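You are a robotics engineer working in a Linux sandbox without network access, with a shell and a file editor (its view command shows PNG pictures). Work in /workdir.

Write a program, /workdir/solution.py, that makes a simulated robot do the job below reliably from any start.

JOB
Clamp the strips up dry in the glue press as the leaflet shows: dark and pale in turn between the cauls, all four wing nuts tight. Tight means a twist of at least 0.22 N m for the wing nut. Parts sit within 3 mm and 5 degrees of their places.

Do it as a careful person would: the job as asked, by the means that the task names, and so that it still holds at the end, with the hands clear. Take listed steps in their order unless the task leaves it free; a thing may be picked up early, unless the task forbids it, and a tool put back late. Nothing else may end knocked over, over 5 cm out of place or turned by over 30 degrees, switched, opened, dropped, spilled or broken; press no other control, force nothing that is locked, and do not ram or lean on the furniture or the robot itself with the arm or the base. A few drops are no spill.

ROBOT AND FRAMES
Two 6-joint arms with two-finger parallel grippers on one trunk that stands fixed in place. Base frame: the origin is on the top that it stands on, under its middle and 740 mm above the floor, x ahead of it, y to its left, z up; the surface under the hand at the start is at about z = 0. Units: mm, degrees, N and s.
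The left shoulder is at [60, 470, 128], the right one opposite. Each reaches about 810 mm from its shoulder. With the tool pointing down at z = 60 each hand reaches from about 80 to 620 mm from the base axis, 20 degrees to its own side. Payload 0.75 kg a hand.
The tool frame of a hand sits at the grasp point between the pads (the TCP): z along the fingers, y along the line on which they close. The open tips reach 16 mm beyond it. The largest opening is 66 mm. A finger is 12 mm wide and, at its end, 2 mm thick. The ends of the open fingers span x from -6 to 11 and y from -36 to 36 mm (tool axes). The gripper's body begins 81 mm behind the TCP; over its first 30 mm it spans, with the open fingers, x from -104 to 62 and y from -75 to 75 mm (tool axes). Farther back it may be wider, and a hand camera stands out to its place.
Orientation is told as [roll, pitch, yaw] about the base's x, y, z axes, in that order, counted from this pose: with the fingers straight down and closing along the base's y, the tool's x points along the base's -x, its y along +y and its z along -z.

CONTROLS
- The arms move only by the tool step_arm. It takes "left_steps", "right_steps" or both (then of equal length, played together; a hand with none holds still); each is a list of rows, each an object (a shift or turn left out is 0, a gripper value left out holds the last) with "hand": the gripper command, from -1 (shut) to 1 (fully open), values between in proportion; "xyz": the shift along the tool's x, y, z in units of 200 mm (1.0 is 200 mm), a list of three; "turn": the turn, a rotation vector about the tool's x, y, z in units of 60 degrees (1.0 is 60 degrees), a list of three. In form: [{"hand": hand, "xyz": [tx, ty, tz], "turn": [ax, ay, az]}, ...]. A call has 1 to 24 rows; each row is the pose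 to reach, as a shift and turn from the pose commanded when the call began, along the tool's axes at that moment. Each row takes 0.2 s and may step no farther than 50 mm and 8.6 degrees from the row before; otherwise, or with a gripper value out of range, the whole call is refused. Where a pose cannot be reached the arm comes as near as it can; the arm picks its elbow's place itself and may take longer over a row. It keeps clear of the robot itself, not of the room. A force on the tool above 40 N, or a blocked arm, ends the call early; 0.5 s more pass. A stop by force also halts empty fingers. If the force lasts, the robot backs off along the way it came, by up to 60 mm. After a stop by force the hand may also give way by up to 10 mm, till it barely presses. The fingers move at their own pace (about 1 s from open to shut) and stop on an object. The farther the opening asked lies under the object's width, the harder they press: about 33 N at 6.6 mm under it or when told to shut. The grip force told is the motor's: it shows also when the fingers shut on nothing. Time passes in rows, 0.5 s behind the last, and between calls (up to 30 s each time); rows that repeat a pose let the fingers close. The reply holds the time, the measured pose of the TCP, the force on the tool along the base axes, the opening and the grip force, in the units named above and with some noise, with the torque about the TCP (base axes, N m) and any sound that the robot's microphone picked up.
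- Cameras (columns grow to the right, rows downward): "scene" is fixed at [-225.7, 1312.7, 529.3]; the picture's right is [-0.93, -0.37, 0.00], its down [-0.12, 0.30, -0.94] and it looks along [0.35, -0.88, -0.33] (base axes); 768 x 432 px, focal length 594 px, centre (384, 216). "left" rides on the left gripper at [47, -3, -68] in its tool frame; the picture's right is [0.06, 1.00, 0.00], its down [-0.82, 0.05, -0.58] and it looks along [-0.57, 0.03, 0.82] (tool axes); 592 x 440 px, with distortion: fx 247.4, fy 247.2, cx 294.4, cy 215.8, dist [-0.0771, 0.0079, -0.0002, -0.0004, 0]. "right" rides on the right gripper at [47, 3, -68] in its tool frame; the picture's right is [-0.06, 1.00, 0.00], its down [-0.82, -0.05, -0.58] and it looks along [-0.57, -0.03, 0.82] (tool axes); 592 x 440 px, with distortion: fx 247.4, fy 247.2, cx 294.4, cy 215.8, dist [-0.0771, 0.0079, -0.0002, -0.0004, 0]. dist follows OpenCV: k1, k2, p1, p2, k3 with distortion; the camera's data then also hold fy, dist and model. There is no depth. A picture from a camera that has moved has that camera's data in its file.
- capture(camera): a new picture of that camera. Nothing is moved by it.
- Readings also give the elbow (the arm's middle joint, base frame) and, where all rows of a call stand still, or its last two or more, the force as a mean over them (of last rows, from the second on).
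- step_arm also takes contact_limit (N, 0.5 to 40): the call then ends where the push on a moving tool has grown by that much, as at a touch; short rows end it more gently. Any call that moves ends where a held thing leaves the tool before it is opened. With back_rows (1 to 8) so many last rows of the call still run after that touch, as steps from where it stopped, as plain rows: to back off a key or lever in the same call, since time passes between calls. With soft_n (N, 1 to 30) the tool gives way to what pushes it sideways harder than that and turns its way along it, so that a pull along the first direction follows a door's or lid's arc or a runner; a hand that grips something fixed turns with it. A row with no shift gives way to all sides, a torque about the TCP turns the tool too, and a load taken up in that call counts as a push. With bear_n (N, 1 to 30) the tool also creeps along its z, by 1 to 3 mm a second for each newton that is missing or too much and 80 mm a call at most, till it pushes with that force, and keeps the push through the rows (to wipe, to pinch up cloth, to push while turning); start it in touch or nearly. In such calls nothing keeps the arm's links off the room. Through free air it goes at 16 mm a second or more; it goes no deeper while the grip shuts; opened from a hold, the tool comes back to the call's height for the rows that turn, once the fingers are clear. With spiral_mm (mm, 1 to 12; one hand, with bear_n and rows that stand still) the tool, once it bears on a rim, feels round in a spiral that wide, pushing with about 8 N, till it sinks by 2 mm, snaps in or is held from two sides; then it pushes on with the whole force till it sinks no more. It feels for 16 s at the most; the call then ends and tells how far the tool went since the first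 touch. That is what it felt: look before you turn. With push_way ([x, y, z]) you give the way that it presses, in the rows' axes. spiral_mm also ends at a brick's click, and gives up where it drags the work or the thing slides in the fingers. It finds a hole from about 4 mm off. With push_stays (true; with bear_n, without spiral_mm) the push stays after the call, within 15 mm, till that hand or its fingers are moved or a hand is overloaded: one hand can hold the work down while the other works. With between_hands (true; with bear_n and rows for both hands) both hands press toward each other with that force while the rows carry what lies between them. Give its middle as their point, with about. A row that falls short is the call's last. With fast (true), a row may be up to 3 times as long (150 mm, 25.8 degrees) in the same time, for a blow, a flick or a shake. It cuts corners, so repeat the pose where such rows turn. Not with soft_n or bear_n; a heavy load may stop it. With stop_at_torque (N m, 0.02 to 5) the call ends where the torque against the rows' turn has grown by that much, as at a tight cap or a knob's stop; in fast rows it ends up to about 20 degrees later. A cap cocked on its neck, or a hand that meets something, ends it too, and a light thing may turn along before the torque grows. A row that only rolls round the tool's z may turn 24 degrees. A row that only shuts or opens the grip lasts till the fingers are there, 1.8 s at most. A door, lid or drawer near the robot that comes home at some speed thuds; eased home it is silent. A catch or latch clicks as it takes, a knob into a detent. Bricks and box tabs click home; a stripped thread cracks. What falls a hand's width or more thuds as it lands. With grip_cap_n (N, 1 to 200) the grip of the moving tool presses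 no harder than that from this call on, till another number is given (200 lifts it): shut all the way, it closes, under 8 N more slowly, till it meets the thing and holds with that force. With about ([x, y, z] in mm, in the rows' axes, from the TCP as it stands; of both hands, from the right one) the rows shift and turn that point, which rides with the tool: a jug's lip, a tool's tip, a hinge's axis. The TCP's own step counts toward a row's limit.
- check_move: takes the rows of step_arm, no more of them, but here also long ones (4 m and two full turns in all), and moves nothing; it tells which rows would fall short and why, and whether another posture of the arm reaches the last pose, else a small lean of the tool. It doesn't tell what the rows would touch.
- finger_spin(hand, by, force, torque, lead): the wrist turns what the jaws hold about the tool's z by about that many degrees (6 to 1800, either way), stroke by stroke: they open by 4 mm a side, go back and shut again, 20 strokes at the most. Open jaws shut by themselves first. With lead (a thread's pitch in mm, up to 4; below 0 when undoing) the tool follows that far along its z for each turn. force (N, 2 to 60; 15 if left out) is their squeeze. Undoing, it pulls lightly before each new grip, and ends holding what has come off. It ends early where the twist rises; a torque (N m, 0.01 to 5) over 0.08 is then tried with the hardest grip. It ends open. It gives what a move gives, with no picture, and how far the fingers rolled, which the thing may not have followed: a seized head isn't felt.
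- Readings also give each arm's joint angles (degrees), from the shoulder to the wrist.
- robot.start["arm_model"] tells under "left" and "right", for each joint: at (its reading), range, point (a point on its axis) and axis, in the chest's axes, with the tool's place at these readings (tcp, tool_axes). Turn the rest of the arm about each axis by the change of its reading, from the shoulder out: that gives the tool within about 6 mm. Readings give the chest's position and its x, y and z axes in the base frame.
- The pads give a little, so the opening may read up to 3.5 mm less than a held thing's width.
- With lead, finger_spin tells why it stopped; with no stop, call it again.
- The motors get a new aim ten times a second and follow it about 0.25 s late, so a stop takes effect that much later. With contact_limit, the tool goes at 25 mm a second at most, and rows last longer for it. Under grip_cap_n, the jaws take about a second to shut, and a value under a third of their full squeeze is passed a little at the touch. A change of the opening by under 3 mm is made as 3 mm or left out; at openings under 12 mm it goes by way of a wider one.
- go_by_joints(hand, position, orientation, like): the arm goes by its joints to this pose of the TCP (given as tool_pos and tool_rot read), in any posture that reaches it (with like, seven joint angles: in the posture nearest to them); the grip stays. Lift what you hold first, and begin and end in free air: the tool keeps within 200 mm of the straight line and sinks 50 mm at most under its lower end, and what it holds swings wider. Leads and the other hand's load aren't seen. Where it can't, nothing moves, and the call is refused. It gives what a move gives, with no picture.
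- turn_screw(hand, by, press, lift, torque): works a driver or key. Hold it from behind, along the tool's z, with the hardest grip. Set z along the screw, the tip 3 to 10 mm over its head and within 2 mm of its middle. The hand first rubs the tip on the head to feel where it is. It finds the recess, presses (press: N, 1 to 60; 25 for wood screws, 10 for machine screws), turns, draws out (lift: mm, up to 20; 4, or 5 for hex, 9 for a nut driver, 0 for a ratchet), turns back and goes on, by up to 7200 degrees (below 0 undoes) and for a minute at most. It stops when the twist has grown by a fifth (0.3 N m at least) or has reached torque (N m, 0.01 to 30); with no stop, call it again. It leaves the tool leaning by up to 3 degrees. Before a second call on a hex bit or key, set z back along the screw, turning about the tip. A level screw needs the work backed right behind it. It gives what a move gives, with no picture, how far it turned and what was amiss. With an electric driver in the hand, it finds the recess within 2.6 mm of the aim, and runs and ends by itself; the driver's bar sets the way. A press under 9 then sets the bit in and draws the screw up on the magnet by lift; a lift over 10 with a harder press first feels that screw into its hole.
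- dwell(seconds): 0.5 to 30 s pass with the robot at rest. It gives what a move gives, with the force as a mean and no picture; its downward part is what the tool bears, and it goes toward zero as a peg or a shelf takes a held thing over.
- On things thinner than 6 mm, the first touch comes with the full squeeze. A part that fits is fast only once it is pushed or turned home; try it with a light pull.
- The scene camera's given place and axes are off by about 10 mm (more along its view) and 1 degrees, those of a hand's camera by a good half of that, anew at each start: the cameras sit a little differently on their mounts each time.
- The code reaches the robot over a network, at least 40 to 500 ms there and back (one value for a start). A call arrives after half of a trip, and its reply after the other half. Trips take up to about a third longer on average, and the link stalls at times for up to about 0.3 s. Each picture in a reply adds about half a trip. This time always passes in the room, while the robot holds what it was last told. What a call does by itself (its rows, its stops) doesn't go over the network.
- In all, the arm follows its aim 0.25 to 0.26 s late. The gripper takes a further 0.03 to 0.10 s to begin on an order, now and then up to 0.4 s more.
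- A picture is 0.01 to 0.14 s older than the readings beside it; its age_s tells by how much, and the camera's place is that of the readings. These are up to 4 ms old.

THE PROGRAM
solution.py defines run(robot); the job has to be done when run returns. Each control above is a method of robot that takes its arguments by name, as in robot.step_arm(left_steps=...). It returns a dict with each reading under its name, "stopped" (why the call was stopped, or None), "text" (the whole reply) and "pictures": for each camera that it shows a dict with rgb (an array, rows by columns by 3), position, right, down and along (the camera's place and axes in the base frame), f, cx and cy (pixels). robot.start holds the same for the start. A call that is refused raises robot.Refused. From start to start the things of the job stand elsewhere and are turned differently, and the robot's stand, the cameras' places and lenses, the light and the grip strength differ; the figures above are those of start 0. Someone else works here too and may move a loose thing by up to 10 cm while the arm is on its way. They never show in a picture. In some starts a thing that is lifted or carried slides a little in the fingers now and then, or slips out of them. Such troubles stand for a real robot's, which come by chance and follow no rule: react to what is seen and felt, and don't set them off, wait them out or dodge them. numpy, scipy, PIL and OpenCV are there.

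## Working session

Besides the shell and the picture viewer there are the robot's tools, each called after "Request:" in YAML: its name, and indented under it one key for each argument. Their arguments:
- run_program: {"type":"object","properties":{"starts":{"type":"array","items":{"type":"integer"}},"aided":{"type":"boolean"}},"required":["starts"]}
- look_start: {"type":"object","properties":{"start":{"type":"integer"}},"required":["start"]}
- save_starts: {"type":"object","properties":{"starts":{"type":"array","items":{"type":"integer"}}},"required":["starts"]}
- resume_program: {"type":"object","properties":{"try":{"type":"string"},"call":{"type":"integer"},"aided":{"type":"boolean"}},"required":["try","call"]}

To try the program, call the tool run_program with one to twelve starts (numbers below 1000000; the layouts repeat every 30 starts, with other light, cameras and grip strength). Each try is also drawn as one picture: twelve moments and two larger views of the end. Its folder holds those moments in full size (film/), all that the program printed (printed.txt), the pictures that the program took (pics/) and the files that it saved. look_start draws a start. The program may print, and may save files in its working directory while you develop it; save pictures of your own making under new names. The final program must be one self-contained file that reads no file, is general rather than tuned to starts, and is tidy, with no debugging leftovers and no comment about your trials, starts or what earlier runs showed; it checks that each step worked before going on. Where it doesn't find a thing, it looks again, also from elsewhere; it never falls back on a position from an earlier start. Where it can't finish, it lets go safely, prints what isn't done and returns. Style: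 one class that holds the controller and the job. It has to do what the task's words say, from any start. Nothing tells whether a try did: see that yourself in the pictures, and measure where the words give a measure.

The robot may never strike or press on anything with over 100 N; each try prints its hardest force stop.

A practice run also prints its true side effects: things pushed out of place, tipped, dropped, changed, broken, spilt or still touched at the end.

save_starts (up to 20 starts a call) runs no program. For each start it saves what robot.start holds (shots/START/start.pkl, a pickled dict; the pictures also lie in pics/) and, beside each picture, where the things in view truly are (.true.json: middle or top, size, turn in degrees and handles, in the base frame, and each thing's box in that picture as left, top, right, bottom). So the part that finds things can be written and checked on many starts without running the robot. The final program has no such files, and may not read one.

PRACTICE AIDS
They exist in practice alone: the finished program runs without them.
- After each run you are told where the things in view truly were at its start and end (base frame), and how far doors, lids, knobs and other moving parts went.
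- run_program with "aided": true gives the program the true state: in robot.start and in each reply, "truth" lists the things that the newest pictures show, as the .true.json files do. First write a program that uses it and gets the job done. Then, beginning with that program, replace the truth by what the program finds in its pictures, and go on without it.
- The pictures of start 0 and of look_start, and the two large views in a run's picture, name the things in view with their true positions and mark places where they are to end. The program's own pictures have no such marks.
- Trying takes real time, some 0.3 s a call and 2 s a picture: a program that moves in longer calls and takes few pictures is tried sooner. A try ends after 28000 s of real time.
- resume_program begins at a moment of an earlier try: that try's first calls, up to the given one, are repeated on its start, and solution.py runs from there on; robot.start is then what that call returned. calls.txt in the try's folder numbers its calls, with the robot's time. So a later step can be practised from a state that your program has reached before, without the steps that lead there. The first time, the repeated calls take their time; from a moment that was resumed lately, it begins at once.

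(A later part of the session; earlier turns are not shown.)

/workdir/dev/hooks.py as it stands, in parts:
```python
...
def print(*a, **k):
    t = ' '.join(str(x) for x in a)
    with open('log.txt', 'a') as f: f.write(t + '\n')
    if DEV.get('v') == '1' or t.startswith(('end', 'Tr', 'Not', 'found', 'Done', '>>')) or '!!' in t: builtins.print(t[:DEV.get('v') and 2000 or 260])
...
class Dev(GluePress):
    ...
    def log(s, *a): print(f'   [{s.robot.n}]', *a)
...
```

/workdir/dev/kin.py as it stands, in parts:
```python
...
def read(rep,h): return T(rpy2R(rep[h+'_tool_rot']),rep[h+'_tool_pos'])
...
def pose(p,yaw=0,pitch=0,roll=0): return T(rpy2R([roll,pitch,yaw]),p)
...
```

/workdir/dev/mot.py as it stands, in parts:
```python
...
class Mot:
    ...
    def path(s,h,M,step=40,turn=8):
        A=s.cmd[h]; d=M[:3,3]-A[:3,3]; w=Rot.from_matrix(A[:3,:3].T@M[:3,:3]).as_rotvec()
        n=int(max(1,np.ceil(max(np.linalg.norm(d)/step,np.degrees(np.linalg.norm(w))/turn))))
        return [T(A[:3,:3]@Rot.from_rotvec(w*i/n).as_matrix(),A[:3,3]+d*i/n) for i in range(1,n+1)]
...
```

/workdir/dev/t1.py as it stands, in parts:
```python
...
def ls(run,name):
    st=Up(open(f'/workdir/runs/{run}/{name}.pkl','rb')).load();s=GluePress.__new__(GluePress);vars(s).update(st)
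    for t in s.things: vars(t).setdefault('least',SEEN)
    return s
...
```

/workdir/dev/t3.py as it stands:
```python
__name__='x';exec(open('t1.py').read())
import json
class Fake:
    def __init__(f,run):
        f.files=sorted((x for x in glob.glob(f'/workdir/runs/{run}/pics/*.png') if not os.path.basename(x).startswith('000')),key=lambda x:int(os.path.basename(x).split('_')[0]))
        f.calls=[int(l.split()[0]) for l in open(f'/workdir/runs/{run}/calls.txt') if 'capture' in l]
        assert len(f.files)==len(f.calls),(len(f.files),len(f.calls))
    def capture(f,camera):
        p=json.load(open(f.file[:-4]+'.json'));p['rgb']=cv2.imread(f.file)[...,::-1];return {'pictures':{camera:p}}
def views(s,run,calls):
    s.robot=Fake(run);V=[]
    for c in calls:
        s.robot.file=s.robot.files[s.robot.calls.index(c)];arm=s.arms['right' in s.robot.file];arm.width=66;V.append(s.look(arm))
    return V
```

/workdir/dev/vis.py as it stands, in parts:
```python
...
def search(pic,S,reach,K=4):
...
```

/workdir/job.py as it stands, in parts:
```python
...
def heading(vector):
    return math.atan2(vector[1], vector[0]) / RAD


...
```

```bash
cd /workdir; cat src/p4_vision.py; cat dev/sheet.py
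```

```text
    # -------------------------------------------------------------- vision

    def snap(self, arm):
        picture = self.robot.capture(camera=arm.name)["pictures"][arm.name]
        self.note_joints(arm, self.read_joints(arm, self.read_camera(picture) @ inverse(arm.told_mount)))
        other = self.other(arm)
        return Record(arm=arm, q=arm.q, width=arm.width, rgb=np.asarray(picture["rgb"])[..., :3].astype(np.uint8),
                      focal=np.array([picture["f"], picture.get("fy", picture["f"])]),
                      centre=np.array([picture["cx"], picture["cy"]]), distortion=picture.get("dist", [0] * 5),
                      camera=self.tool(arm) @ arm.mount.pose,
                      other_hand=[(self.tool(other) @ pose, shape) for pose, shape in hand_parts(other.width)])

    def look(self, arm):
        """Take a picture, and place the camera by the press and the rack."""
        view = self.snap(arm)
        for fixture in (self.press, self.rack):
            self.measure(view, fixture)
        return view

    def in_the_way(self, view, but=None):
        """Everything known that can hide something in a view."""
        tool = view.camera @ inverse(view.arm.mount.pose)
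        return ([(tool @ pose, shape) for pose, shape in hand_parts(view.width)[:2]] + view.other_hand
                + [(self.where(thing), thing.shape) for thing in self.things if thing is not but and not thing.lost])

    def marks(self, view, thing, pose, pivot, spacing=3.0):
        """Evenly spaced points on the edges that a thing at this pose would show in a view."""
        eye = view.camera[:3, 3]
        edges = edges_shown(thing.shape, pose, eye)
        pixels = project(view, apply(pose, edges[:, :3]))
        way = np.minimum(np.linalg.norm(np.diff(pixels, axis=0, prepend=0), axis=1), spacing).cumsum()
        keep = np.unique(way // spacing, return_index=True)[1]
        keep = keep[in_picture(view, pixels[keep])]
        own = [(pose, thing.shape)] if thing.slot is None else self.in_the_way(view, thing) + [(pose, thing.shape)]
        keep = keep[visible(eye, apply(pose, edges[keep, :3]), own)]
        edges, pixels, points = edges[keep], pixels[keep], apply(pose, edges[keep, :3])
        slopes = np.stack([project(view, points + 0.01 * axis) - pixels for axis in np.eye(3)], -1) / 0.01
        tangents, darker = (np.einsum("nij,nj->ni", slopes, edges[:, k:k + 3] @ pose[:3, :3].T) for k in (3, 6))
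        normals = tangents[:, ::-1] * (-1, 1) / (np.linalg.norm(tangents, axis=1, keepdims=True) + 1e-9)
        polarity = np.sign((normals * darker).sum(1))
        if thing.slot and (thing.holder or thing.placed or raised(thing.shape, pose)):
            polarity = polarity * (edges[:, 9] > 2.5)
        pull = np.einsum("ni,nij->nj", normals, slopes)
        return Record(view=view, points=points, pixels=pixels, normals=normals, polarity=polarity,
                      weights=edges[:, 9], jacobian=np.c_[pull, np.cross(points - pivot, pull) * RAD])

    @staticmethod
    def probe(marks, reach):
        """The four strongest edges across each mark, where hue counts most: their offsets in pixels, and strengths."""
        steps = np.arange(-reach - 3, reach + 3.01, 0.5)
        across = marks.pixels[:, None] + steps[:, None] * marks.normals[:, None]
        along = (marks.normals[:, ::-1] * (-1, 1))[:, None]
        light = cv2.LUT(marks.view.rgb, (np.arange(256, dtype=np.float32) / 255) ** 2.2)
        profile = sum(sample(light, across + k * along) for k in (-1, 0, 1)) / 3
        slope = 2 * gaussian_filter1d(profile, 1.6, axis=1, order=1)
        steep = np.sqrt((slope ** 2).mean(2) + 5 * slope.var(2))
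        before, middle, after = steep[:, :-2], steep[:, 1:-1], steep[:, 2:]
        peaks = ((middle > before) & (middle >= after) & (np.abs(steps[1:-1]) <= reach)
                 & (slope.mean(2)[:, 1:-1] * marks.polarity[:, None] <= 0.2 * middle))
        contrast = peaks * middle * 116 / (profile[:, 1:-1].mean(2) + 0.005) ** 0.545
        bend = np.minimum(before - 2 * middle + after, -1e-6)
        offsets = steps[1:-1] + np.clip((before - after) / 4 / bend, -0.3, 0.3)
        best = np.argsort(-contrast, 1)[:, :4]
        return np.take_along_axis(offsets, best, 1), np.clip((np.take_along_axis(contrast, best, 1) - 1.5) / 6, 0, 1)

    @staticmethod
    def edge_map(view, blur):
        """Blurred edge directions of a view, with and without their sense."""
        smooth = cv2.GaussianBlur(view.rgb.astype(np.float32), (0, 0), 1.0)
        gx, gy = cv2.Sobel(smooth, -1, 1, 0, scale=1 / 8), cv2.Sobel(smooth, -1, 0, 1, scale=1 / 8)
        power = (gx * gx + gy * gy).mean(2, keepdims=True) + 9
        field = np.dstack([gx.mean(2), gy.mean(2), (gx * gx - gy * gy).mean(2), 2 * (gx * gy).mean(2)])
        field[..., :2] *= np.sqrt(power - 8.99)
        return cv2.GaussianBlur(field / power, (0, 0), blur) * math.hypot(1, blur / 1.5)

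    def hunt(self, all_marks, pivot, cov, doubt):
        """Random search, within a covariance, for the twist that lays the marks on edges."""
        values, vectors = np.linalg.eigh(cov)
        root, best = vectors * np.sqrt(np.maximum(values, 0)), np.zeros(6)
        for scale, count in ((1.2, 2000), (0.4, 700), (0.12, 500)):
            draws = np.vstack([best, best + scale * self.random.standard_normal((count, 6))])
            twists = draws @ root.T
            turns = Rotation.from_rotvec(twists[:, 3:], degrees=True).as_matrix()
            score, total = 0, 0
            for marks in all_marks:
                points = (marks.points - pivot) @ turns.transpose(0, 2, 1) + (pivot + twists[:, :3])[:, None]
                pixels = project(marks.view, points)
                field = sample(self.edge_map(marks.view, max(0.7, doubt * scale / 6)), pixels)
                (nx, ny), signed = marks.normals.T, marks.polarity != 0
                wanted = np.c_[-marks.normals * marks.polarity[:, None], nx * nx - ny * ny, 2 * nx * ny]
                wanted *= (marks.weights * np.where(signed, 0.5, 1))[:, None]
                score = score + np.einsum("dnk,nk,dn->d", field, wanted, in_picture(marks.view, pixels))
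                total += marks.weights.sum()
            best = draws[np.argmax(score / total - 0.004 * (draws ** 2).sum(1))]
        return root @ best

    def fit(self, views, thing, pose, pivot, cov):
        """The twist about pivot that lays a thing's edges on those in the views, and how well it does."""
        def marks_at(twist, spacing=3.0):
            found = (self.marks(view, thing, twisted(pose, twist, pivot), pivot + twist[:3], spacing) for view in views)
            found = [marks for marks in found if len(marks.points)]
            return found if sum(len(marks.points) for marks in found) * spacing >= 30 else []

        fit = Record(twist=np.zeros(6), cov=cov, match=0.0, count=0, pose=pose)
        all_marks = marks_at(fit.twist)
        if not all_marks:
            return fit
        jacobian = np.vstack([marks.jacobian for marks in all_marks])
        doubt = math.sqrt(np.percentile(((jacobian @ cov) * jacobian).sum(1), 80))
        if doubt > 2.5:
            fit.twist = self.hunt(marks_at(fit.twist, 3.0 + len(jacobian) / 60) or all_marks, pivot, cov, doubt)
        for reach, widths in ((6, (2.5, 2.5, 1.5, 1.5)), (3, (1.0, 1.0, 0.7, 0.7, 0.7))):
            all_marks, start = marks_at(fit.twist), fit.twist
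            if not all_marks:
                return fit
            jacobian = np.vstack([marks.jacobian for marks in all_marks])
            offsets, strengths = map(np.vstack, zip(*(self.probe(marks, reach) for marks in all_marks)))
            for width in widths:
                misses = (jacobian @ (fit.twist - start))[:, None] - offsets
                shares = strengths * np.exp(-0.5 * (misses / width) ** 2)
                found = shares.sum(1)
                matches = found / (found + 0.15) * strengths.max(1)
                weights = matches / width ** 2 / (1 + len(found) / 100)
                information = (jacobian.T * weights) @ jacobian
                push = jacobian.T @ (weights * (shares * misses).sum(1) / (found + 1e-9))
                fit.cov = cov @ np.linalg.inv(np.eye(6) + information @ cov)
                fit.twist = fit.cov @ (information @ fit.twist - push)
        weights = np.concatenate([marks.weights for marks in all_marks])
        fit.match = float(np.average(matches, weights=weights))
        if thing.shape in PLANK_COUNTS and not thing.placed and (weights > 1).sum() > 8:
            # Only its ends and holes tell whether a plank has moved along itself.
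            fit.match = min(fit.match, matches[weights > 1].mean() + 0.2)
        fit.count, fit.pose = len(matches), twisted(pose, fit.twist, pivot)
        return fit

    def unexplained(self, view):
        """A mask of a view that is 0 along the edges of known things."""
        mask = np.ones(view.rgb.shape[:2], np.float32)
        for thing in self.things:
            if not thing.lost:
                for pixel in self.marks(view, thing, self.where(thing), np.zeros(3)).pixels:
                    cv2.circle(mask, (round(pixel[0]), round(pixel[1])), 3, 0, -1)
        return cv2.GaussianBlur(mask, (0, 0), 1.0)

    def edge_layer(self, views, masks, grid):
        """What the views show on a level grid: edge directions with and without their sense, and streaks of wood."""
        field, cover = 0, 0.2
        for view, mask in zip(views, masks):
            eye, pixels, coarse = view.camera[:3, 3], project(view, grid), grid[::3, ::3]
            seen = visible(eye, coarse.reshape(-1, 3), self.in_the_way(view))
            seen = cv2.resize(seen.reshape(coarse.shape[:2]).astype(np.uint8), grid.shape[1::-1])
            seen = cv2.erode(seen * in_picture(view, pixels), np.ones((5, 5)))
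            weight = seen * ((eye[2] - grid[..., 2]) / np.linalg.norm(grid - eye, axis=2)) ** 2
            rgb = cv2.GaussianBlur(sample(view.rgb.astype(np.float32), pixels), (0, 0), 1.0)
            tones, warmth = np.dstack([rgb.mean(2), 4 * (rgb[..., 0] - rgb[..., 1])]), rgb[..., 0] - rgb[..., 2]
            streak = np.clip(cv2.morphologyEx(warmth, cv2.MORPH_TOPHAT, np.ones((13, 13))) / 40 - 0.2, 0, 1)
            slope = np.array([cv2.Sobel(tones, -1, 0, 1), cv2.Sobel(tones, -1, 1, 0)]) / 8
            keep, grey = sample(mask, pixels), slope[..., 0]
            gx, gy = slope * (keep / (np.linalg.norm(slope, axis=(0, 3)) + 3))[..., None]
            layers = [*(grey * keep / (np.hypot(*grey) + 3)), (gx * gx - gy * gy).sum(2), (2 * gx * gy).sum(2), streak]
            field, cover = field + weight * np.array(layers), cover + weight
        return (field / cover).astype(np.float32)

    def scan(self, views, shape, rests, centre, span, count, least=0.12, step=2.5):
        """Likely poses of a shape in an area, best first; rests are the poses to try, over the origin."""
        rim = int(shape.radius / step) + 2
        xs, ys = (middle + step * np.arange(-int(half / step) - rim, int(half / step) + rim + 1)
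                  for middle, half in zip(centre, span))
        rows, columns = len(xs) - 2 * rim, len(ys) - 2 * rim
        masks, layers, score, best, poses = [self.unexplained(view) for view in views], {}, -1, 0, []
        for index, rest in enumerate(rests):
            points, wanted = seen_from_above(shape, rest)
            total = np.zeros((rows, columns), np.float32)
            for (i, j, k), weights in zip(np.round(points / (step, step, 2.5)).astype(int) + (rim, rim, 0), wanted):
                if k not in layers:
                    grid = np.stack(np.broadcast_arrays(xs[:, None], ys, 2.5 * k), -1)
                    layers[k] = self.edge_layer(views, masks, grid)
                for layer, weight in zip(layers[k], weights):
                    if weight:
                        cv2.scaleAdd(layer[i:i + rows, j:j + columns], weight, total, total)
            best, score = np.where(total > score, index, best), np.maximum(total, score)
        while len(poses) < count and score.max() > least:
            i, j = np.unravel_index(score.argmax(), score.shape)
            poses.append(shifted(rests[best[i, j]], (xs[i + rim], ys[j + rim], 0)))
            cv2.circle(score, (int(j), int(i)), int(14 / step), 0, -1)
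        return poses

    def confirm(self, views, thing, pose, spread):
        """Refine a likely pose in the views that show it best."""
        shown = [len(self.marks(view, thing, pose, pose[:3, 3]).points) for view in views]
        best = [views[k] for k in np.argsort(shown)[::-1][:3]]
        fit = self.fit(best, thing, pose, pose[:3, 3], np.diag(np.square(spread)))
        fit.views = best
        return fit

    def colour(self, views, thing, pose):
        """The median colour of a thing's face."""
        points, colours = apply(pose, thing.shape.face), []
        for view in views:
            pixels = project(view, points)
            seen = in_picture(view, pixels) & visible(view.camera[:3, 3], points, self.in_the_way(view, thing))
            colours += list(sample(view.rgb, pixels[None])[0][seen])
        return np.median(colours, 0) if len(colours) > 5 else None

import sys,cv2,glob,numpy as np
# sheet.py run cols scale n1 n2 ...   (n: call number, or a-b)
run,cols,k=sys.argv[1],int(sys.argv[2]),float(sys.argv[3]);F=sorted(glob.glob(f'/workdir/runs/{run}*/ov/*.jpg'));S=[]
for a in sys.argv[4:]:
    lo,hi=(a.split('-')*2)[:2];S+=[f for f in F if int(lo)<=int(f[-8:-4])<=int(hi)]
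I=[]
for f in S:
    im=cv2.resize(cv2.imread(f),None,fx=k/2,fy=k/2,interpolation=cv2.INTER_AREA);cv2.putText(im,f[-8:-4],(5,20),0,.6,(0,255,255),2);I.append(im)
while len(I)%cols:I.append(0*I[0])
cv2.imwrite('/workdir/v/m.png',np.vstack([np.hstack(I[i:i+cols]) for i in range(0,len(I),cols)]))
```

```bash
cd /workdir; python3 dev/sheet.py 072_start143 3 1 467 469 472 474 478 591 593 602 647
```

```text
(no output)
```

View /workdir/v/m.png

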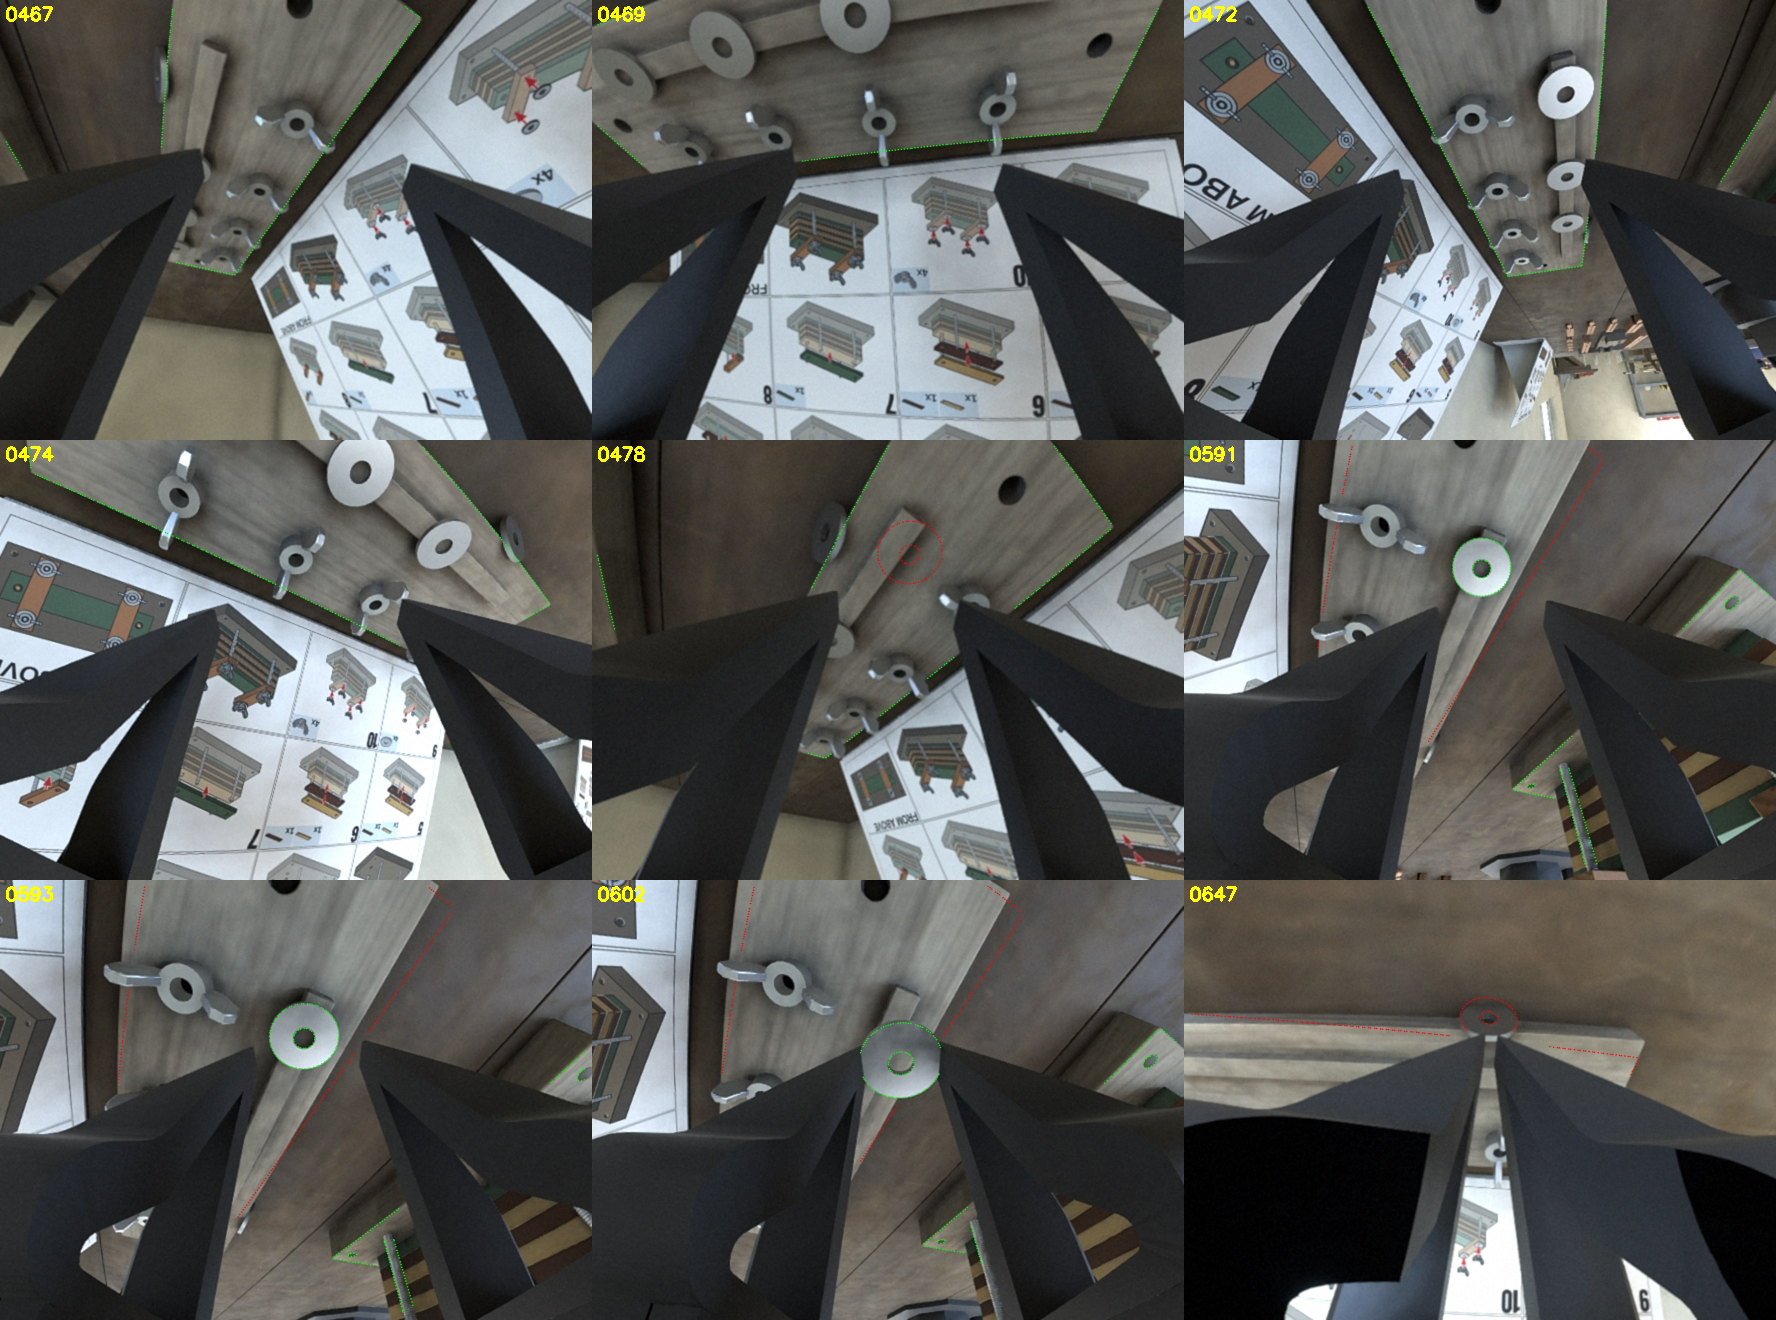

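```bash
cd /workdir; ls runs/072_start143/*.pkl; cd dev; cat > t9.py <<'E'
__name__='x';exec(open('t3.py').read())
for f in sorted(glob.glob('/workdir/runs/072_start143/state_*.pkl')):
    s=ls('072_start143',os.path.basename(f)[:-4]);print(os.path.basename(f),s.rack.pose[:3,3].round(1),round(heading(s.rack.pose[:,0]),2),s.press.pose[:3,3].round(1),np.sqrt(np.diag(s.cov[s.rack.slot,s.rack.slot])).round(2))
E
python3 t9.py; cat ../src/p3_state.py | sed -n 120,265p
```

```text
runs/072_start143/state_01_65.pkl
runs/072_start143/state_01_83.pkl
runs/072_start143/state_02_94.pkl
runs/072_start143/state_03_120.pkl
runs/072_start143/state_04_146.pkl
runs/072_start143/state_05_172.pkl
runs/072_start143/state_06_197.pkl
runs/072_start143/state_06_213.pkl
runs/072_start143/state_07_249.pkl
runs/072_start143/state_08_275.pkl
runs/072_start143/state_09_303.pkl
runs/072_start143/state_09_319.pkl
runs/072_start143/state_10_359.pkl
runs/072_start143/state_11_410.pkl
runs/072_start143/state_12_439.pkl
runs/072_start143/state_13_464.pkl
runs/072_start143/state_14_474.pkl
runs/072_start143/state_15_562.pkl
runs/072_start143/state_16_587.pkl
runs/072_start143/state_16_606.pkl
runs/072_start143/state_17_1094.pkl
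runs/072_start143/state_17_1205.pkl
runs/072_start143/state_17_642.pkl
runs/072_start143/state_17_753.pkl
runs/072_start143/state_17_871.pkl
runs/072_start143/state_17_975.pkl
state_01_65.pkl [451.7  30.1   0.1] -1.73 [240.1   0.2  -0. ] [1.95 2.16 0.08 0.03 0.03 0.26]
state_01_83.pkl [451.7  30.    0.1] -1.72 [240.2   0.   -0. ] [0.88 0.51 0.08 0.03 0.03 0.22]
state_02_94.pkl [451.5  30.1   0.1] -1.77 [239.9   0.3  -0. ] [0.35 0.46 0.08 0.02 0.03 0.19]
state_03_120.pkl [451.2  29.1   0.1] -2.0 [239.5   0.3   0. ] [0.22 0.34 0.08 0.02 0.03 0.14]
state_04_146.pkl [451.2  29.    0.1] -1.98 [239.4   0.2   0. ] [0.19 0.32 0.08 0.02 0.03 0.12]
state_05_172.pkl [451.1  29.    0.1] -2.0 [239.4   0.2   0.1] [0.18 0.3  0.08 0.02 0.03 0.11]
state_06_197.pkl [451.1  29.    0.1] -1.97 [239.4   0.1   0.1] [0.16 0.29 0.08 0.02 0.03 0.1 ]
state_06_213.pkl [451.1  29.    0.1] -1.97 [239.4   0.1   0.1] [0.16 0.29 0.08 0.02 0.03 0.1 ]
state_07_249.pkl [451.   29.    0.2] -1.94 [239.4  -0.1   0.1] [0.15 0.27 0.07 0.02 0.03 0.09]
state_08_275.pkl [451.   28.9   0.1] -1.94 [239.4  -0.2   0.1] [0.15 0.27 0.07 0.02 0.02 0.08]
state_09_303.pkl [450.9  28.9   0.1] -1.92 [239.3  -0.3   0.1] [0.14 0.26 0.07 0.02 0.02 0.08]
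state_09_319.pkl [450.9  28.9   0.1] -1.91 [239.3  -0.3   0.1] [0.14 0.25 0.07 0.02 0.02 0.08]
state_10_359.pkl [450.8  28.9   0.2] -1.89 [239.3  -0.4   0.1] [0.14 0.25 0.07 0.02 0.02 0.07]
state_11_410.pkl [450.8  28.9   0.2] -1.89 [239.3  -0.4   0.2] [0.14 0.24 0.07 0.02 0.02 0.07]
state_12_439.pkl [450.8  28.9   0.2] -1.91 [239.3  -0.4   0.2] [0.13 0.24 0.07 0.02 0.02 0.07]
state_13_464.pkl [450.8  28.9   0.2] -1.92 [239.3  -0.4   0.2] [0.13 0.24 0.07 0.02 0.02 0.07]
state_14_474.pkl [450.7  28.9   0.2] -1.91 [239.3  -0.4   0.2] [0.13 0.24 0.07 0.02 0.02 0.07]
state_15_562.pkl [450.5  29.    0.3] -1.88 [239.3  -0.4   0.1] [0.12 0.24 0.06 0.02 0.02 0.07]
state_16_587.pkl [450.5  29.    0.3] -1.88 [239.3  -0.4   0.1] [0.12 0.23 0.06 0.02 0.02 0.07]
state_16_606.pkl [450.5  29.    0.3] -1.87 [239.3  -0.4   0.1] [0.12 0.23 0.06 0.02 0.02 0.07]
state_17_1094.pkl [450.5  28.9   0.3] -1.83 [239.2  -0.5   0.2] [0.12 0.23 0.06 0.02 0.02 0.06]
state_17_1205.pkl [450.5  28.9   0.3] -1.82 [239.2  -0.5   0.2] [0.12 0.23 0.06 0.02 0.02 0.06]
state_17_642.pkl [450.5  29.    0.3] -1.87 [239.2  -0.5   0.1] [0.12 0.23 0.06 0.02 0.02 0.06]
state_17_753.pkl [450.5  29.    0.3] -1.86 [239.2  -0.5   0.2] [0.12 0.23 0.06 0.02 0.02 0.06]
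state_17_871.pkl [450.5  29.    0.3] -1.85 [239.2  -0.5   0.2] [0.12 0.23 0.06 0.02 0.02 0.06]
state_17_975.pkl [450.5  29.    0.3] -1.84 [239.2  -0.5   0.2] [0.12 0.23 0.06 0.02 0.02 0.06]
    return [make_grip(point, facing, tilt, width, width + spare, (11 - spare) / 4 + size(point - shape.centre) / 20, 7)
            for point, facings, width in shape.holds for facing in facings for tilt in range(-180, 180, 12)
            for spare in (11, 6)]


class GluePress:
    """Controls both arms and does the job."""

    def __init__(self, robot):
        self.robot = robot
        self.random = np.random.default_rng(0)
        self.cov = np.zeros((0, 0))
        self.blocks, self.things = [], []
        self.press, self.rack, self.dark_from = None, None, 44.0
        self.arms = [self.new_arm("left", 1), self.new_arm("right", -1)]

    # ------------------------------------------------------------ estimate

    def new_block(self, pose, spread, **more):
        """Six more unknowns for the filter: a pose in its parent's frame."""
        block = Record(slot=slice(len(self.cov), len(self.cov) + 6), **more)
        self.cov = np.pad(self.cov, (0, 6))
        self.blocks.append(block)
        self.assume(block, pose, spread)
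        return block

    def assume(self, block, pose, spread, pivot=(0, 0, 0)):
        """Start a block afresh; its twists turn about the pivot, given in its own frame."""
        block.pose, block.pivot = pose, np.array(pivot, float)
        self.cov[block.slot] = self.cov[:, block.slot] = 0
        self.doubt(block, spread)

    def doubt(self, block, spread):
        self.cov[block.slot, block.slot] += np.diag(np.square(spread))

    def new_thing(self, name, shape, pose, spread):
        thing = self.new_block(pose, spread, name=name, shape=shape, holder=None, placed=False, lost=False,
                               plan=None, least=SEEN)
        self.things.append(thing)
        return thing

    def new_arm(self, name, side):
        start = self.robot.start
        read = self.read_tool(start, name)
        arm = Record(name=name, side=side, shoulder=frame((60, side * 470, 128)), offset=np.zeros(6),
                     width=start[name + "_width"], asked=OPEN, at_work=True, wall=588.0,
                     way=np.ones(6), trim=np.zeros((2, 6)), adrift=False, tried=[],
                     told_mount=inverse(read) @ self.read_camera(start["pictures"][name]))
        arm.q = self.read_joints(arm, read)
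        arm.joints = self.new_block(None, np.zeros(6))
        arm.base, arm.mount = self.new_block(arm.shoulder, GRAIN), self.new_block(arm.told_mount, GRAIN)
        arm.slack = self.new_block(np.eye(4), SLACK)
        self.doubt_arm(arm)
        # The hand starts out commanded level, and sags below that.
        arm.command = self.read_joints(arm, hand_pose(read[:3, 3] + 7.8 * UP, start[name + "_tool_rot"][2]))
        return arm

    def doubt_arm(self, arm):
        self.assume(arm.joints, None, (1.5, 1.5, 1.5, 3, 3, 3))
        self.assume(arm.base, arm.base.pose, (5, 5, 4, 0.4, 0.4, 0))
        self.assume(arm.mount, arm.mount.pose, (5, 5, 7, 0.5, 0.5, 0.5))

    @staticmethod
    def read_tool(reply, name):
        roll, pitch, yaw = reply[name + "_tool_rot"]
        return frame(reply[name + "_tool_pos"], (0, 0, yaw)) @ turned(y=pitch) @ turned(x=roll) @ TOOL_DOWN

    @staticmethod
    def read_camera(picture):
        axes = np.array([picture["right"], picture["down"], picture["along"]], float).T
        return frame(picture["position"], Rotation.from_matrix(axes).as_rotvec(degrees=True))

    @staticmethod
    def read_joints(arm, read):
        return joint_angles(arm.side, inverse(arm.shoulder) @ read)[0]

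    def note_joints(self, arm, q):
        """Take new joint readings; what the arm model leaves unexplained fades with the way gone."""
        keep = math.exp(-np.abs(q - arm.q).max() / 15)
        arm.q, arm.slack.pose = q, blend(np.eye(4), arm.slack.pose, keep)
        self.cov[arm.slack.slot] *= keep
        self.cov[:, arm.slack.slot] *= keep
        self.doubt(arm.slack, SLACK * math.sqrt(1 - keep ** 2))

    @staticmethod
    def tool(arm, q=None):
        """Where the tool truly is at these joint readings."""
        q = arm.q if q is None else q
        return arm.base.pose @ joint_frames(arm.side, q + arm.offset)[-1] @ arm.slack.pose

    def where(self, thing):
        return self.tool(thing.holder) @ thing.pose if thing.holder else thing.pose

    def held(self, arm):
        return next((thing for thing in self.things if thing.holder is arm), None)

    def influence(self, block, arm, centre):
        """How the filter's unknowns twist a block (riding on an arm, or not) about centre."""
        matrix, parent = np.zeros((6, len(self.cov))), np.eye(4)
        if arm:
            frames = [arm.base.pose @ pose for pose in joint_frames(arm.side, arm.q + arm.offset)]
            parent = frames[-1] @ arm.slack.pose
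            matrix[:, arm.joints.slot] = joint_twists(arm.side, frames, centre)
            matrix[:, arm.base.slot] = lever(np.eye(3), arm.base.pose[:3, 3], centre)
            matrix[:, arm.slack.slot] = lever(frames[-1][:3, :3], parent[:3, 3], centre)
        if block.slot:
            matrix[:, block.slot] = lever(parent[:3, :3], apply(parent @ block.pose, block.pivot), centre)
        return matrix

    def trial(self, view, thing):
        """Fit a thing to the arm's present view, within what the filter allows."""
        arm, pose = view.arm, self.where(thing)
        view.camera = self.tool(arm) @ arm.mount.pose
        pivot = apply(pose, thing.pivot)
        effect = self.influence(thing, thing.holder, pivot) - self.influence(arm.mount, arm, pivot)
        before = effect @ self.cov @ effect.T + np.diag(GRAIN ** 2)
        return Record(**vars(self.fit([view], thing, pose, pivot, before)), effect=effect, before=before)

    def learn(self, view, fit):
        gain = np.linalg.solve(fit.before, fit.effect @ self.cov).T
        change = gain @ fit.twist
        self.cov -= gain @ (fit.before - fit.cov) @ gain.T
        self.cov = (self.cov + self.cov.T) / 2
        for block in self.blocks:
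            if block.pose is not None:
                block.pose = twisted(block.pose, change[block.slot], apply(block.pose, block.pivot))
        for arm in self.arms:
            arm.offset = arm.offset + change[arm.joints.slot]
        view.camera = self.tool(view.arm) @ view.arm.mount.pose

    def measure(self, view, thing, least=SEEN, shifts=()):
        """Learn from a thing in a view if it matches; it may have moved by one of the shifts (spreads)."""
        cov, options = self.cov, []
        for rank, spread in enumerate([np.zeros(6), *shifts]):
            self.cov = cov.copy()
            self.doubt(thing, spread) if rank else None
            fit = self.trial(view, thing)
            share = min(1, (fit.count + 1) / (options[0][1].count + 1)) if rank else 1
            options.append((fit.match * share - 0.06 * rank, fit, self.cov))
        _, fit, self.cov = max(options, key=lambda option: option[0])
        if fit.match < least:
            self.cov = cov
            return None
        self.learn(view, fit)
        return fit
```

```bash
cd /workdir; python3 dev/sheet.py 072_start143 3 1 480 485 514 538 541 543 549 562 574; grep -n "DROP" runs/072_start143/log.txt
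```

```text
17:>> DROP 80 guide pin at [241.  88.  99.] from [456. 170.  53.]
110:>> DROP 210 dark strip at [327. 171. 146.] from [279. 345.   5.]
212:>> DROP 316 pale strip at [ 325. -325.  138.] from [ 250. -486.    5.]
408:>> DROP 603 washer at [228. -56. 211.] from [425. -65.  28.]
```

View /workdir/v/m.png

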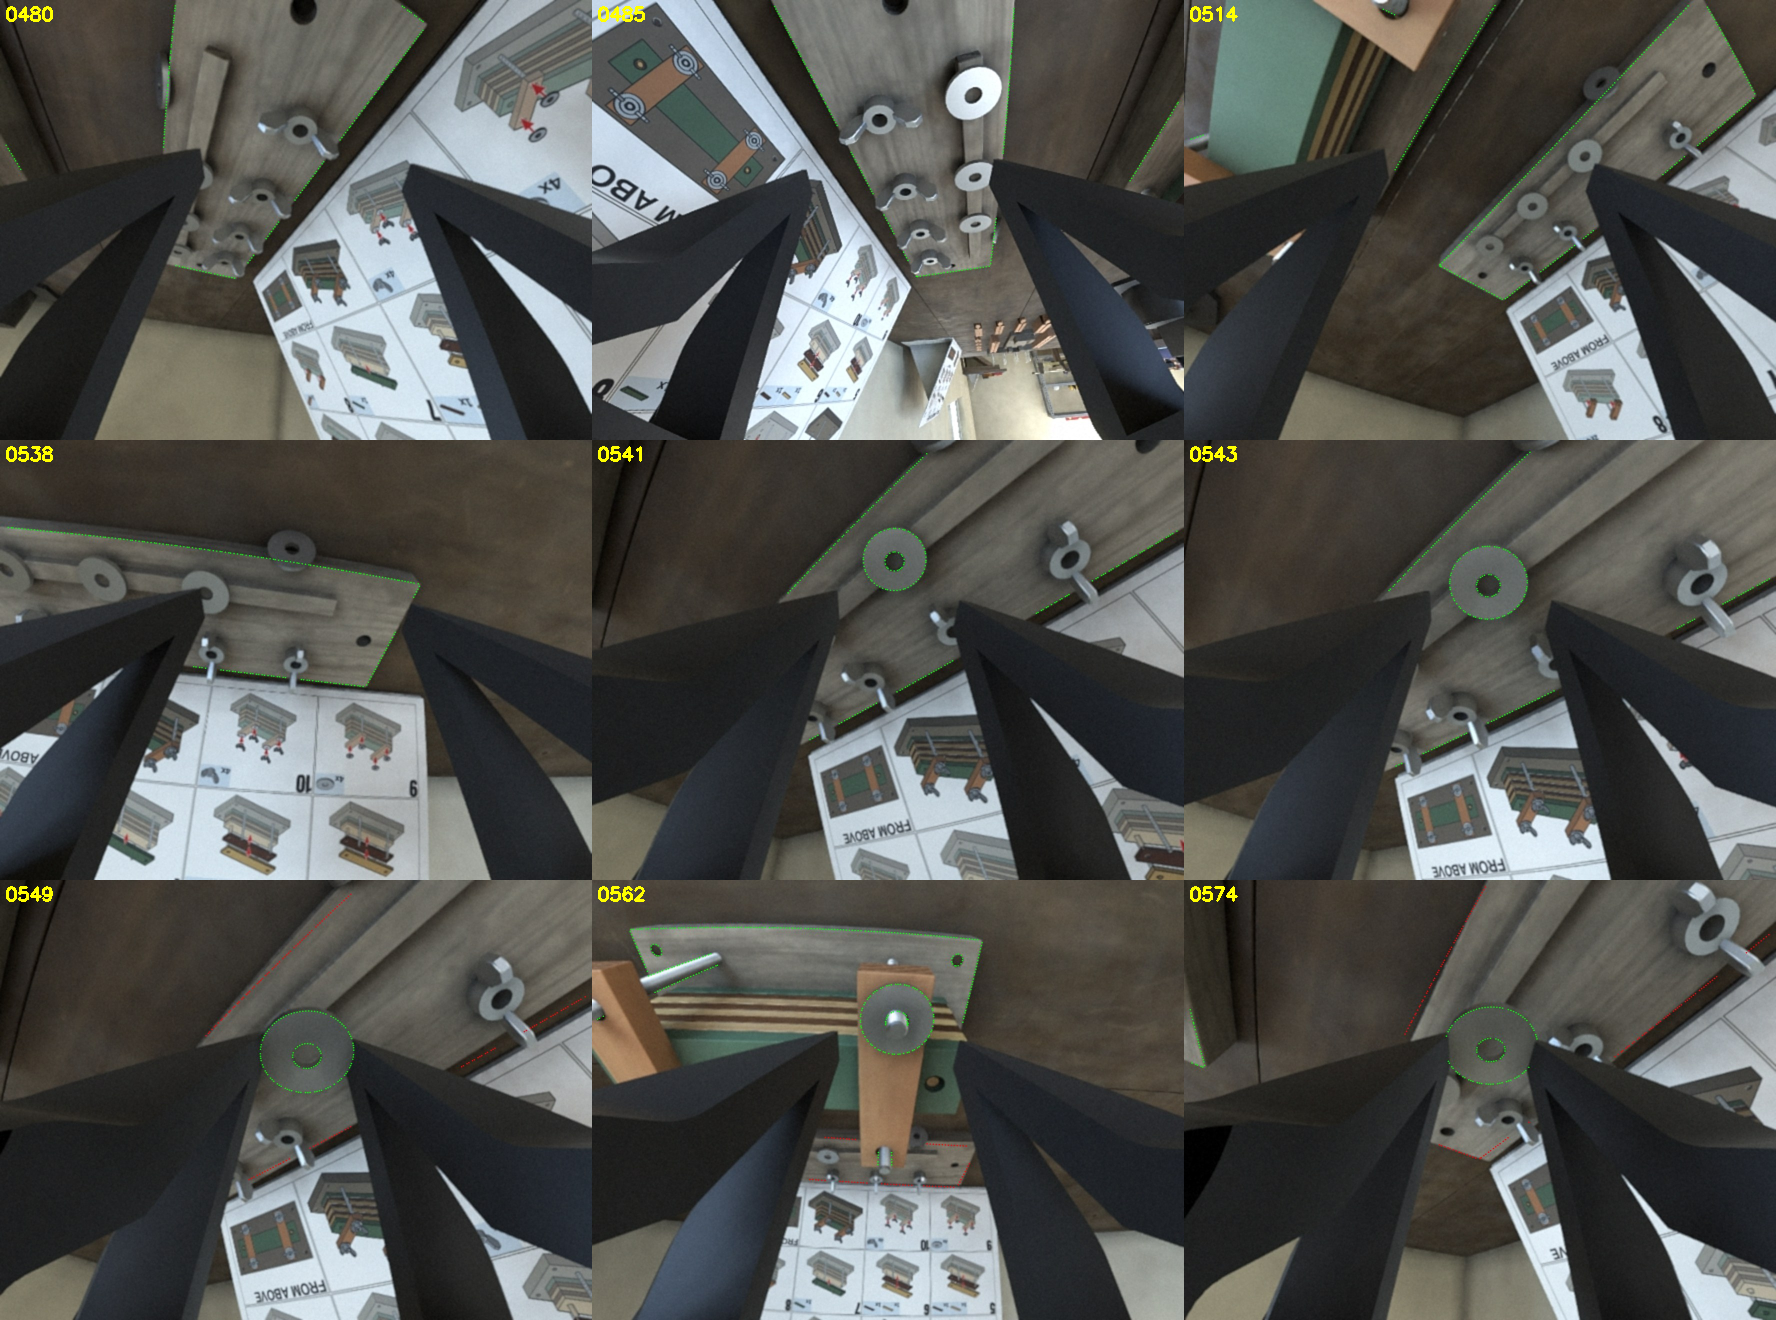

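```bash
cd /workdir; grep -n -i -A7 "^RACK\|def washer_grips\|^WASHER\|^def make_grip\|^def hand_parts" src/p1_geometry.py src/p2_shapes.py src/p3_state.py | cut -c1-200 | head -120; python3 - <<'E'
import glob,re
for f in sorted(glob.glob('/workdir/runs/0[67]*_start*/log.txt')):
    best=cur=0;tot=0;at=0
    for l in open(f):
        m=re.search(r'\[(\d+)\] see rack: (ok|NO) ([\d.]+) n(\d+)',l)
        if m and int(m[4])>60:
            cur=cur+1 if m[2]=='NO' else 0;tot+=m[2]=='NO'
            if cur>best:best,at=cur,m[1]
    if best>1:print(f.split('/')[3],best,tot,at)
E
grep -n "see " dev/build.py dev/hooks.py 2>/dev/null | head
```

```text
src/p2_shapes.py:143:RACK_ROW = (93, 31, -31, -93)
src/p2_shapes.py-144-
src/p2_shapes.py-145-PRESS = make_shape(
src/p2_shapes.py-146-    [box((-62, 62), (-125, 125), (0, PRESS_TOP))] + [post(x, y, 4, (PRESS_TOP, STUD_TOP)) for x, y in STUDS],
src/p2_shapes.py-147-    outline(124, 250, PRESS_TOP) + [ring((x, y, PRESS_TOP), 5.5, -1, 3) for x, y in PIN_HOLES]
src/p2_shapes.py-148-    + [ring((x, y, PRESS_TOP), 4, -1, 3) for x in (48, -48) for y in (110, -110)],
src/p2_shapes.py-149-    [(x, y, 4, PRESS_TOP + 3, 4, STUD_TOP - 2) for x, y in STUDS])
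src/p2_shapes.py:150:RACK = make_shape([box((-50, 50), (-160, 160), (0, RACK_TOP)), box((-33, -23), (-112, 112), (RACK_TOP, 26))],
src/p2_shapes.py-151-                  outline(100, 320, RACK_TOP))
src/p2_shapes.py-152-LEAFLET = make_shape(
src/p2_shapes.py-153-    [np.vstack([box((0, 155), (-210, 210), (0, 6)), box((150, 155), (-210, 210), [266])])],
src/p2_shapes.py-154-    [line((0, -210, 6), (0, 210, 6), (-1, 0, 0))]
src/p2_shapes.py-155-    + [line((0, s * 210, 6), (75, s * 210, 136), (0, s, 0), 2) for s in (1, -1)], spacing=8.0)
src/p2_shapes.py-156-MAST = make_shape([post(0, 0, 60, (0, 60)), np.vstack([post(0, 0, 35, [60]), post(-100, 0, 35, [500])])],
src/p2_shapes.py-157-                  spacing=10.0)
--
src/p2_shapes.py:180:def hand_parts(width):
src/p2_shapes.py-181-    """The hand's solids as (pose in the tool frame, shape)."""
src/p2_shapes.py-182-    finger = frame((0, width / 2, 0))
src/p2_shapes.py-183-    return [(finger, FINGER), (np.diag([1, -1, 1, 1]) @ finger, FINGER), (np.eye(4), PALM)]
src/p2_shapes.py-184-
src/p2_shapes.py-185-
src/p2_shapes.py-186-def on_side(shape, pose):
src/p2_shapes.py-187-    """Whether this is a plank that has a narrow side uppermost."""
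--
src/p3_state.py:46:def make_grip(point, facing, tilt, width, opening, cost=0.0, play=0.0, about=np.eye(4), depth=0.0):
src/p3_state.py-47-    """A tool pose in a thing's frame that pinches point, so much deeper; play is how far it may be raised."""
src/p3_state.py-48-    tool = about @ hand_pose((0, 0, 0), facing, tilt)
src/p3_state.py-49-    return Record(tool=shifted(tool, point - apply(tool, PINCH - depth * UP)), width=width, opening=opening,
src/p3_state.py-50-                  play=play, cost=cost)
src/p3_state.py-51-
src/p3_state.py-52-
src/p3_state.py-53-def make_goal(pose, rise, spare=0.0, cost=0.0, final=True):
--
src/p3_state.py:92:def washer_grips():
src/p3_state.py-93-    return [make_grip((0, 0, 0), facing, tilt, 28, 38, (tilt / 25) ** 2, 6.5)
src/p3_state.py-94-            for facing in range(0, 360, 15) for tilt in range(0, 36, 5)]
src/p3_state.py-95-
src/p3_state.py-96-
src/p3_state.py-97-def nut_grips():
src/p3_state.py-98-    """Across the wing tips of a nut that stands."""
src/p3_state.py-99-    return [make_grip((0, 0, 14.5), facing, tilt, WING_SPAN, WING_SPAN + 11, ((tilt - 10) / 25) ** 2, depth=5)
060_start51 97 97 1031
062_start46 3 3 720
070_start123 68 68 1041
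070_start127 49 52 959
070_start130 72 72 1084
072_start134 107 131 1291
072_start138 109 109 1200
072_start139 44 88 986
072_start143 64 199 1270
dev/hooks.py:54:                s.log(f'see {getattr(thing, "name", "fingers")}{" held" if thing.holder else ""}: {"ok" if r else "NO"} {ms} n{f.count} twist', f.twist)
```

```bash
cd /workdir; sed -n '/\[538\] plan/,/\[553\]/p' runs/072_start143/log.txt | cut -c1-200; sed -n 538,550p runs/072_start143/calls.txt | cut -c1-200; head -3 runs/072_start143/moves.txt | cut -c1-300; grep -n "^ *54[3-9]" runs/072_start143/moves.txt | cut -c1-300
```

```text
   [538] plan washer: left cost 3.0 gap 3.5 fall 0.0 open 38 | at [427.  60.  40.] lean 5 q6 -0 str 544 -> at [200.  64. 142.] lean 5 q6 72 str 475 (5.2s)
   [541] see washer: ok 0.83 n86 twist [-0.98 -0.98  0.21 -0.07 -0.11  0.  ]
   [543] see washer: ok 0.82 n103 twist [-0.1   0.03  0.17 -0.09 -0.09 -0.  ]
   [544] settle 1 -> 0.65 (tol 1.2) [0.7 0.  4. ] [0.6 0.  0.6]
   [546] settle 0 -> 0.58 (tol 0.8) [ 0.4 -0.4 -0.2]
   [547] grip 27.0 force 32.7
   [549] see rack: NO 0.17 n139 twist [-0.24 -0.01  0.37 -0.02 -0.02  0.02]
   [549] see washer held: ok 0.50*/0.50/0.50 n120 twist [-1.44 -2.14  0.07 -0.29  0.24 -0.04]
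   [551] see washer held: ok 0.65*/0.62/0.61 n120 twist [-0.09 -0.03 -0.01 -0.05 -0.13  0.01]
   [552] settle 0 -> 1.14 (tol 1.5) [-0.8 -0.8  0.1]
   [553] see washer held: ok 0.68*/0.66/0.66 n120 twist [-0.08 -0.02  0.05 -0.05 -0.07  0.01]
538 1336.8 s capture
539 1343.9 s step_arm
540 1347.2 s step_arm
541 1347.5 s capture
542 1350.0 s step_arm
543 1350.3 s capture
544 1352.3 s step_arm
545 1354.4 s step_arm
546 1356.2 s step_arm
547 1357.6 s step_arm
548 1360.1 s step_arm
549 1360.4 s capture
550 1366.9 s step_arm
1.000 1.000 40.000 1.000 50.993 13.884 63.011 0.053 104.308 50.799 2.203 -18.051 98.811 -0.000 99.241 2.203 2.212 -17.999 98.552 0.094 99.243 2.028 2.003 -18.728 98.471 0.127 99.068 1.903 -1.000 -1.000 1.000 1.000 -1.000 -1.000 0.800 -0.400 1.100
2.000 -1.000 40.000 1.000 60.643 20.666 46.848 -0.068 113.603 60.212 2.203 -18.051 98.811 -0.000 99.241 2.203 1.701 -18.200 98.924 0.397 98.966 1.563 2.003 -18.728 98.471 0.127 99.068 1.903 -1.000 -1.000 1.000 1.000 -1.000 -1.000 0.300 -0.900 0.100
3.000 1.000 40.000 1.000 2.212 -17.999 98.552 0.094 99.243 2.028 78.153 20.911 50.058 -8.198 107.211 75.599 78.031 20.476 50.861 -8.133 106.663 75.745 78.352 20.666 48.825 -8.451 107.261 75.920 1.000 1.000 -1.000 -1.000 1.000 1.000 0.655 0.912 -0.596
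298:544.000 1.000 15.000 1.000 48.561 39.888 61.737 -0.417 71.758 -0.585 48.678 40.164 62.005 -0.582 71.445 -0.378 48.582 40.045 62.115 -0.441 71.235 -0.571 48.924 39.966 61.529 -0.747 71.439 0.015 1.000 1.000 1.000 -1.000 -1.000 1.000 0.587 0.016 0.611
299:545.000 1.000 8.000 1.000 48.582 40.045 62.115 -0.441 71.235 -0.571 48.681 40.879 63.251 -0.584 69.484 -0.372 48.590 40.839 63.578 -0.759 69.174 -0.535 48.975 40.740 62.724 -0.820 69.582 0.118 1.000 1.000 1.000 -1.000 -1.000 1.000 0.802 1.280 -1.278
300:546.000 1.000 8.000 1.000 48.590 40.839 63.578 -0.759 69.174 -0.535 48.683 41.052 63.523 -0.587 69.037 -0.364 48.685 41.266 63.160 -0.605 69.271 -0.099 49.023 40.933 61.903 -0.519 69.291 0.208 1.000 1.000 -1.000 1.000 -1.000 1.000 0.425 -0.417 -0.180
301:548.000 1.000 12.000 1.000 49.024 41.335 62.988 -0.788 69.471 -0.296 49.019 39.588 59.336 -0.780 74.870 -0.327 49.043 39.624 59.491 -0.676 74.881 -0.278 49.358 37.888 57.873 -0.704 75.123 0.112 1.000 -1.000 -1.000 1.000 1.000 1.000 -0.932 0.169 -1.192
```

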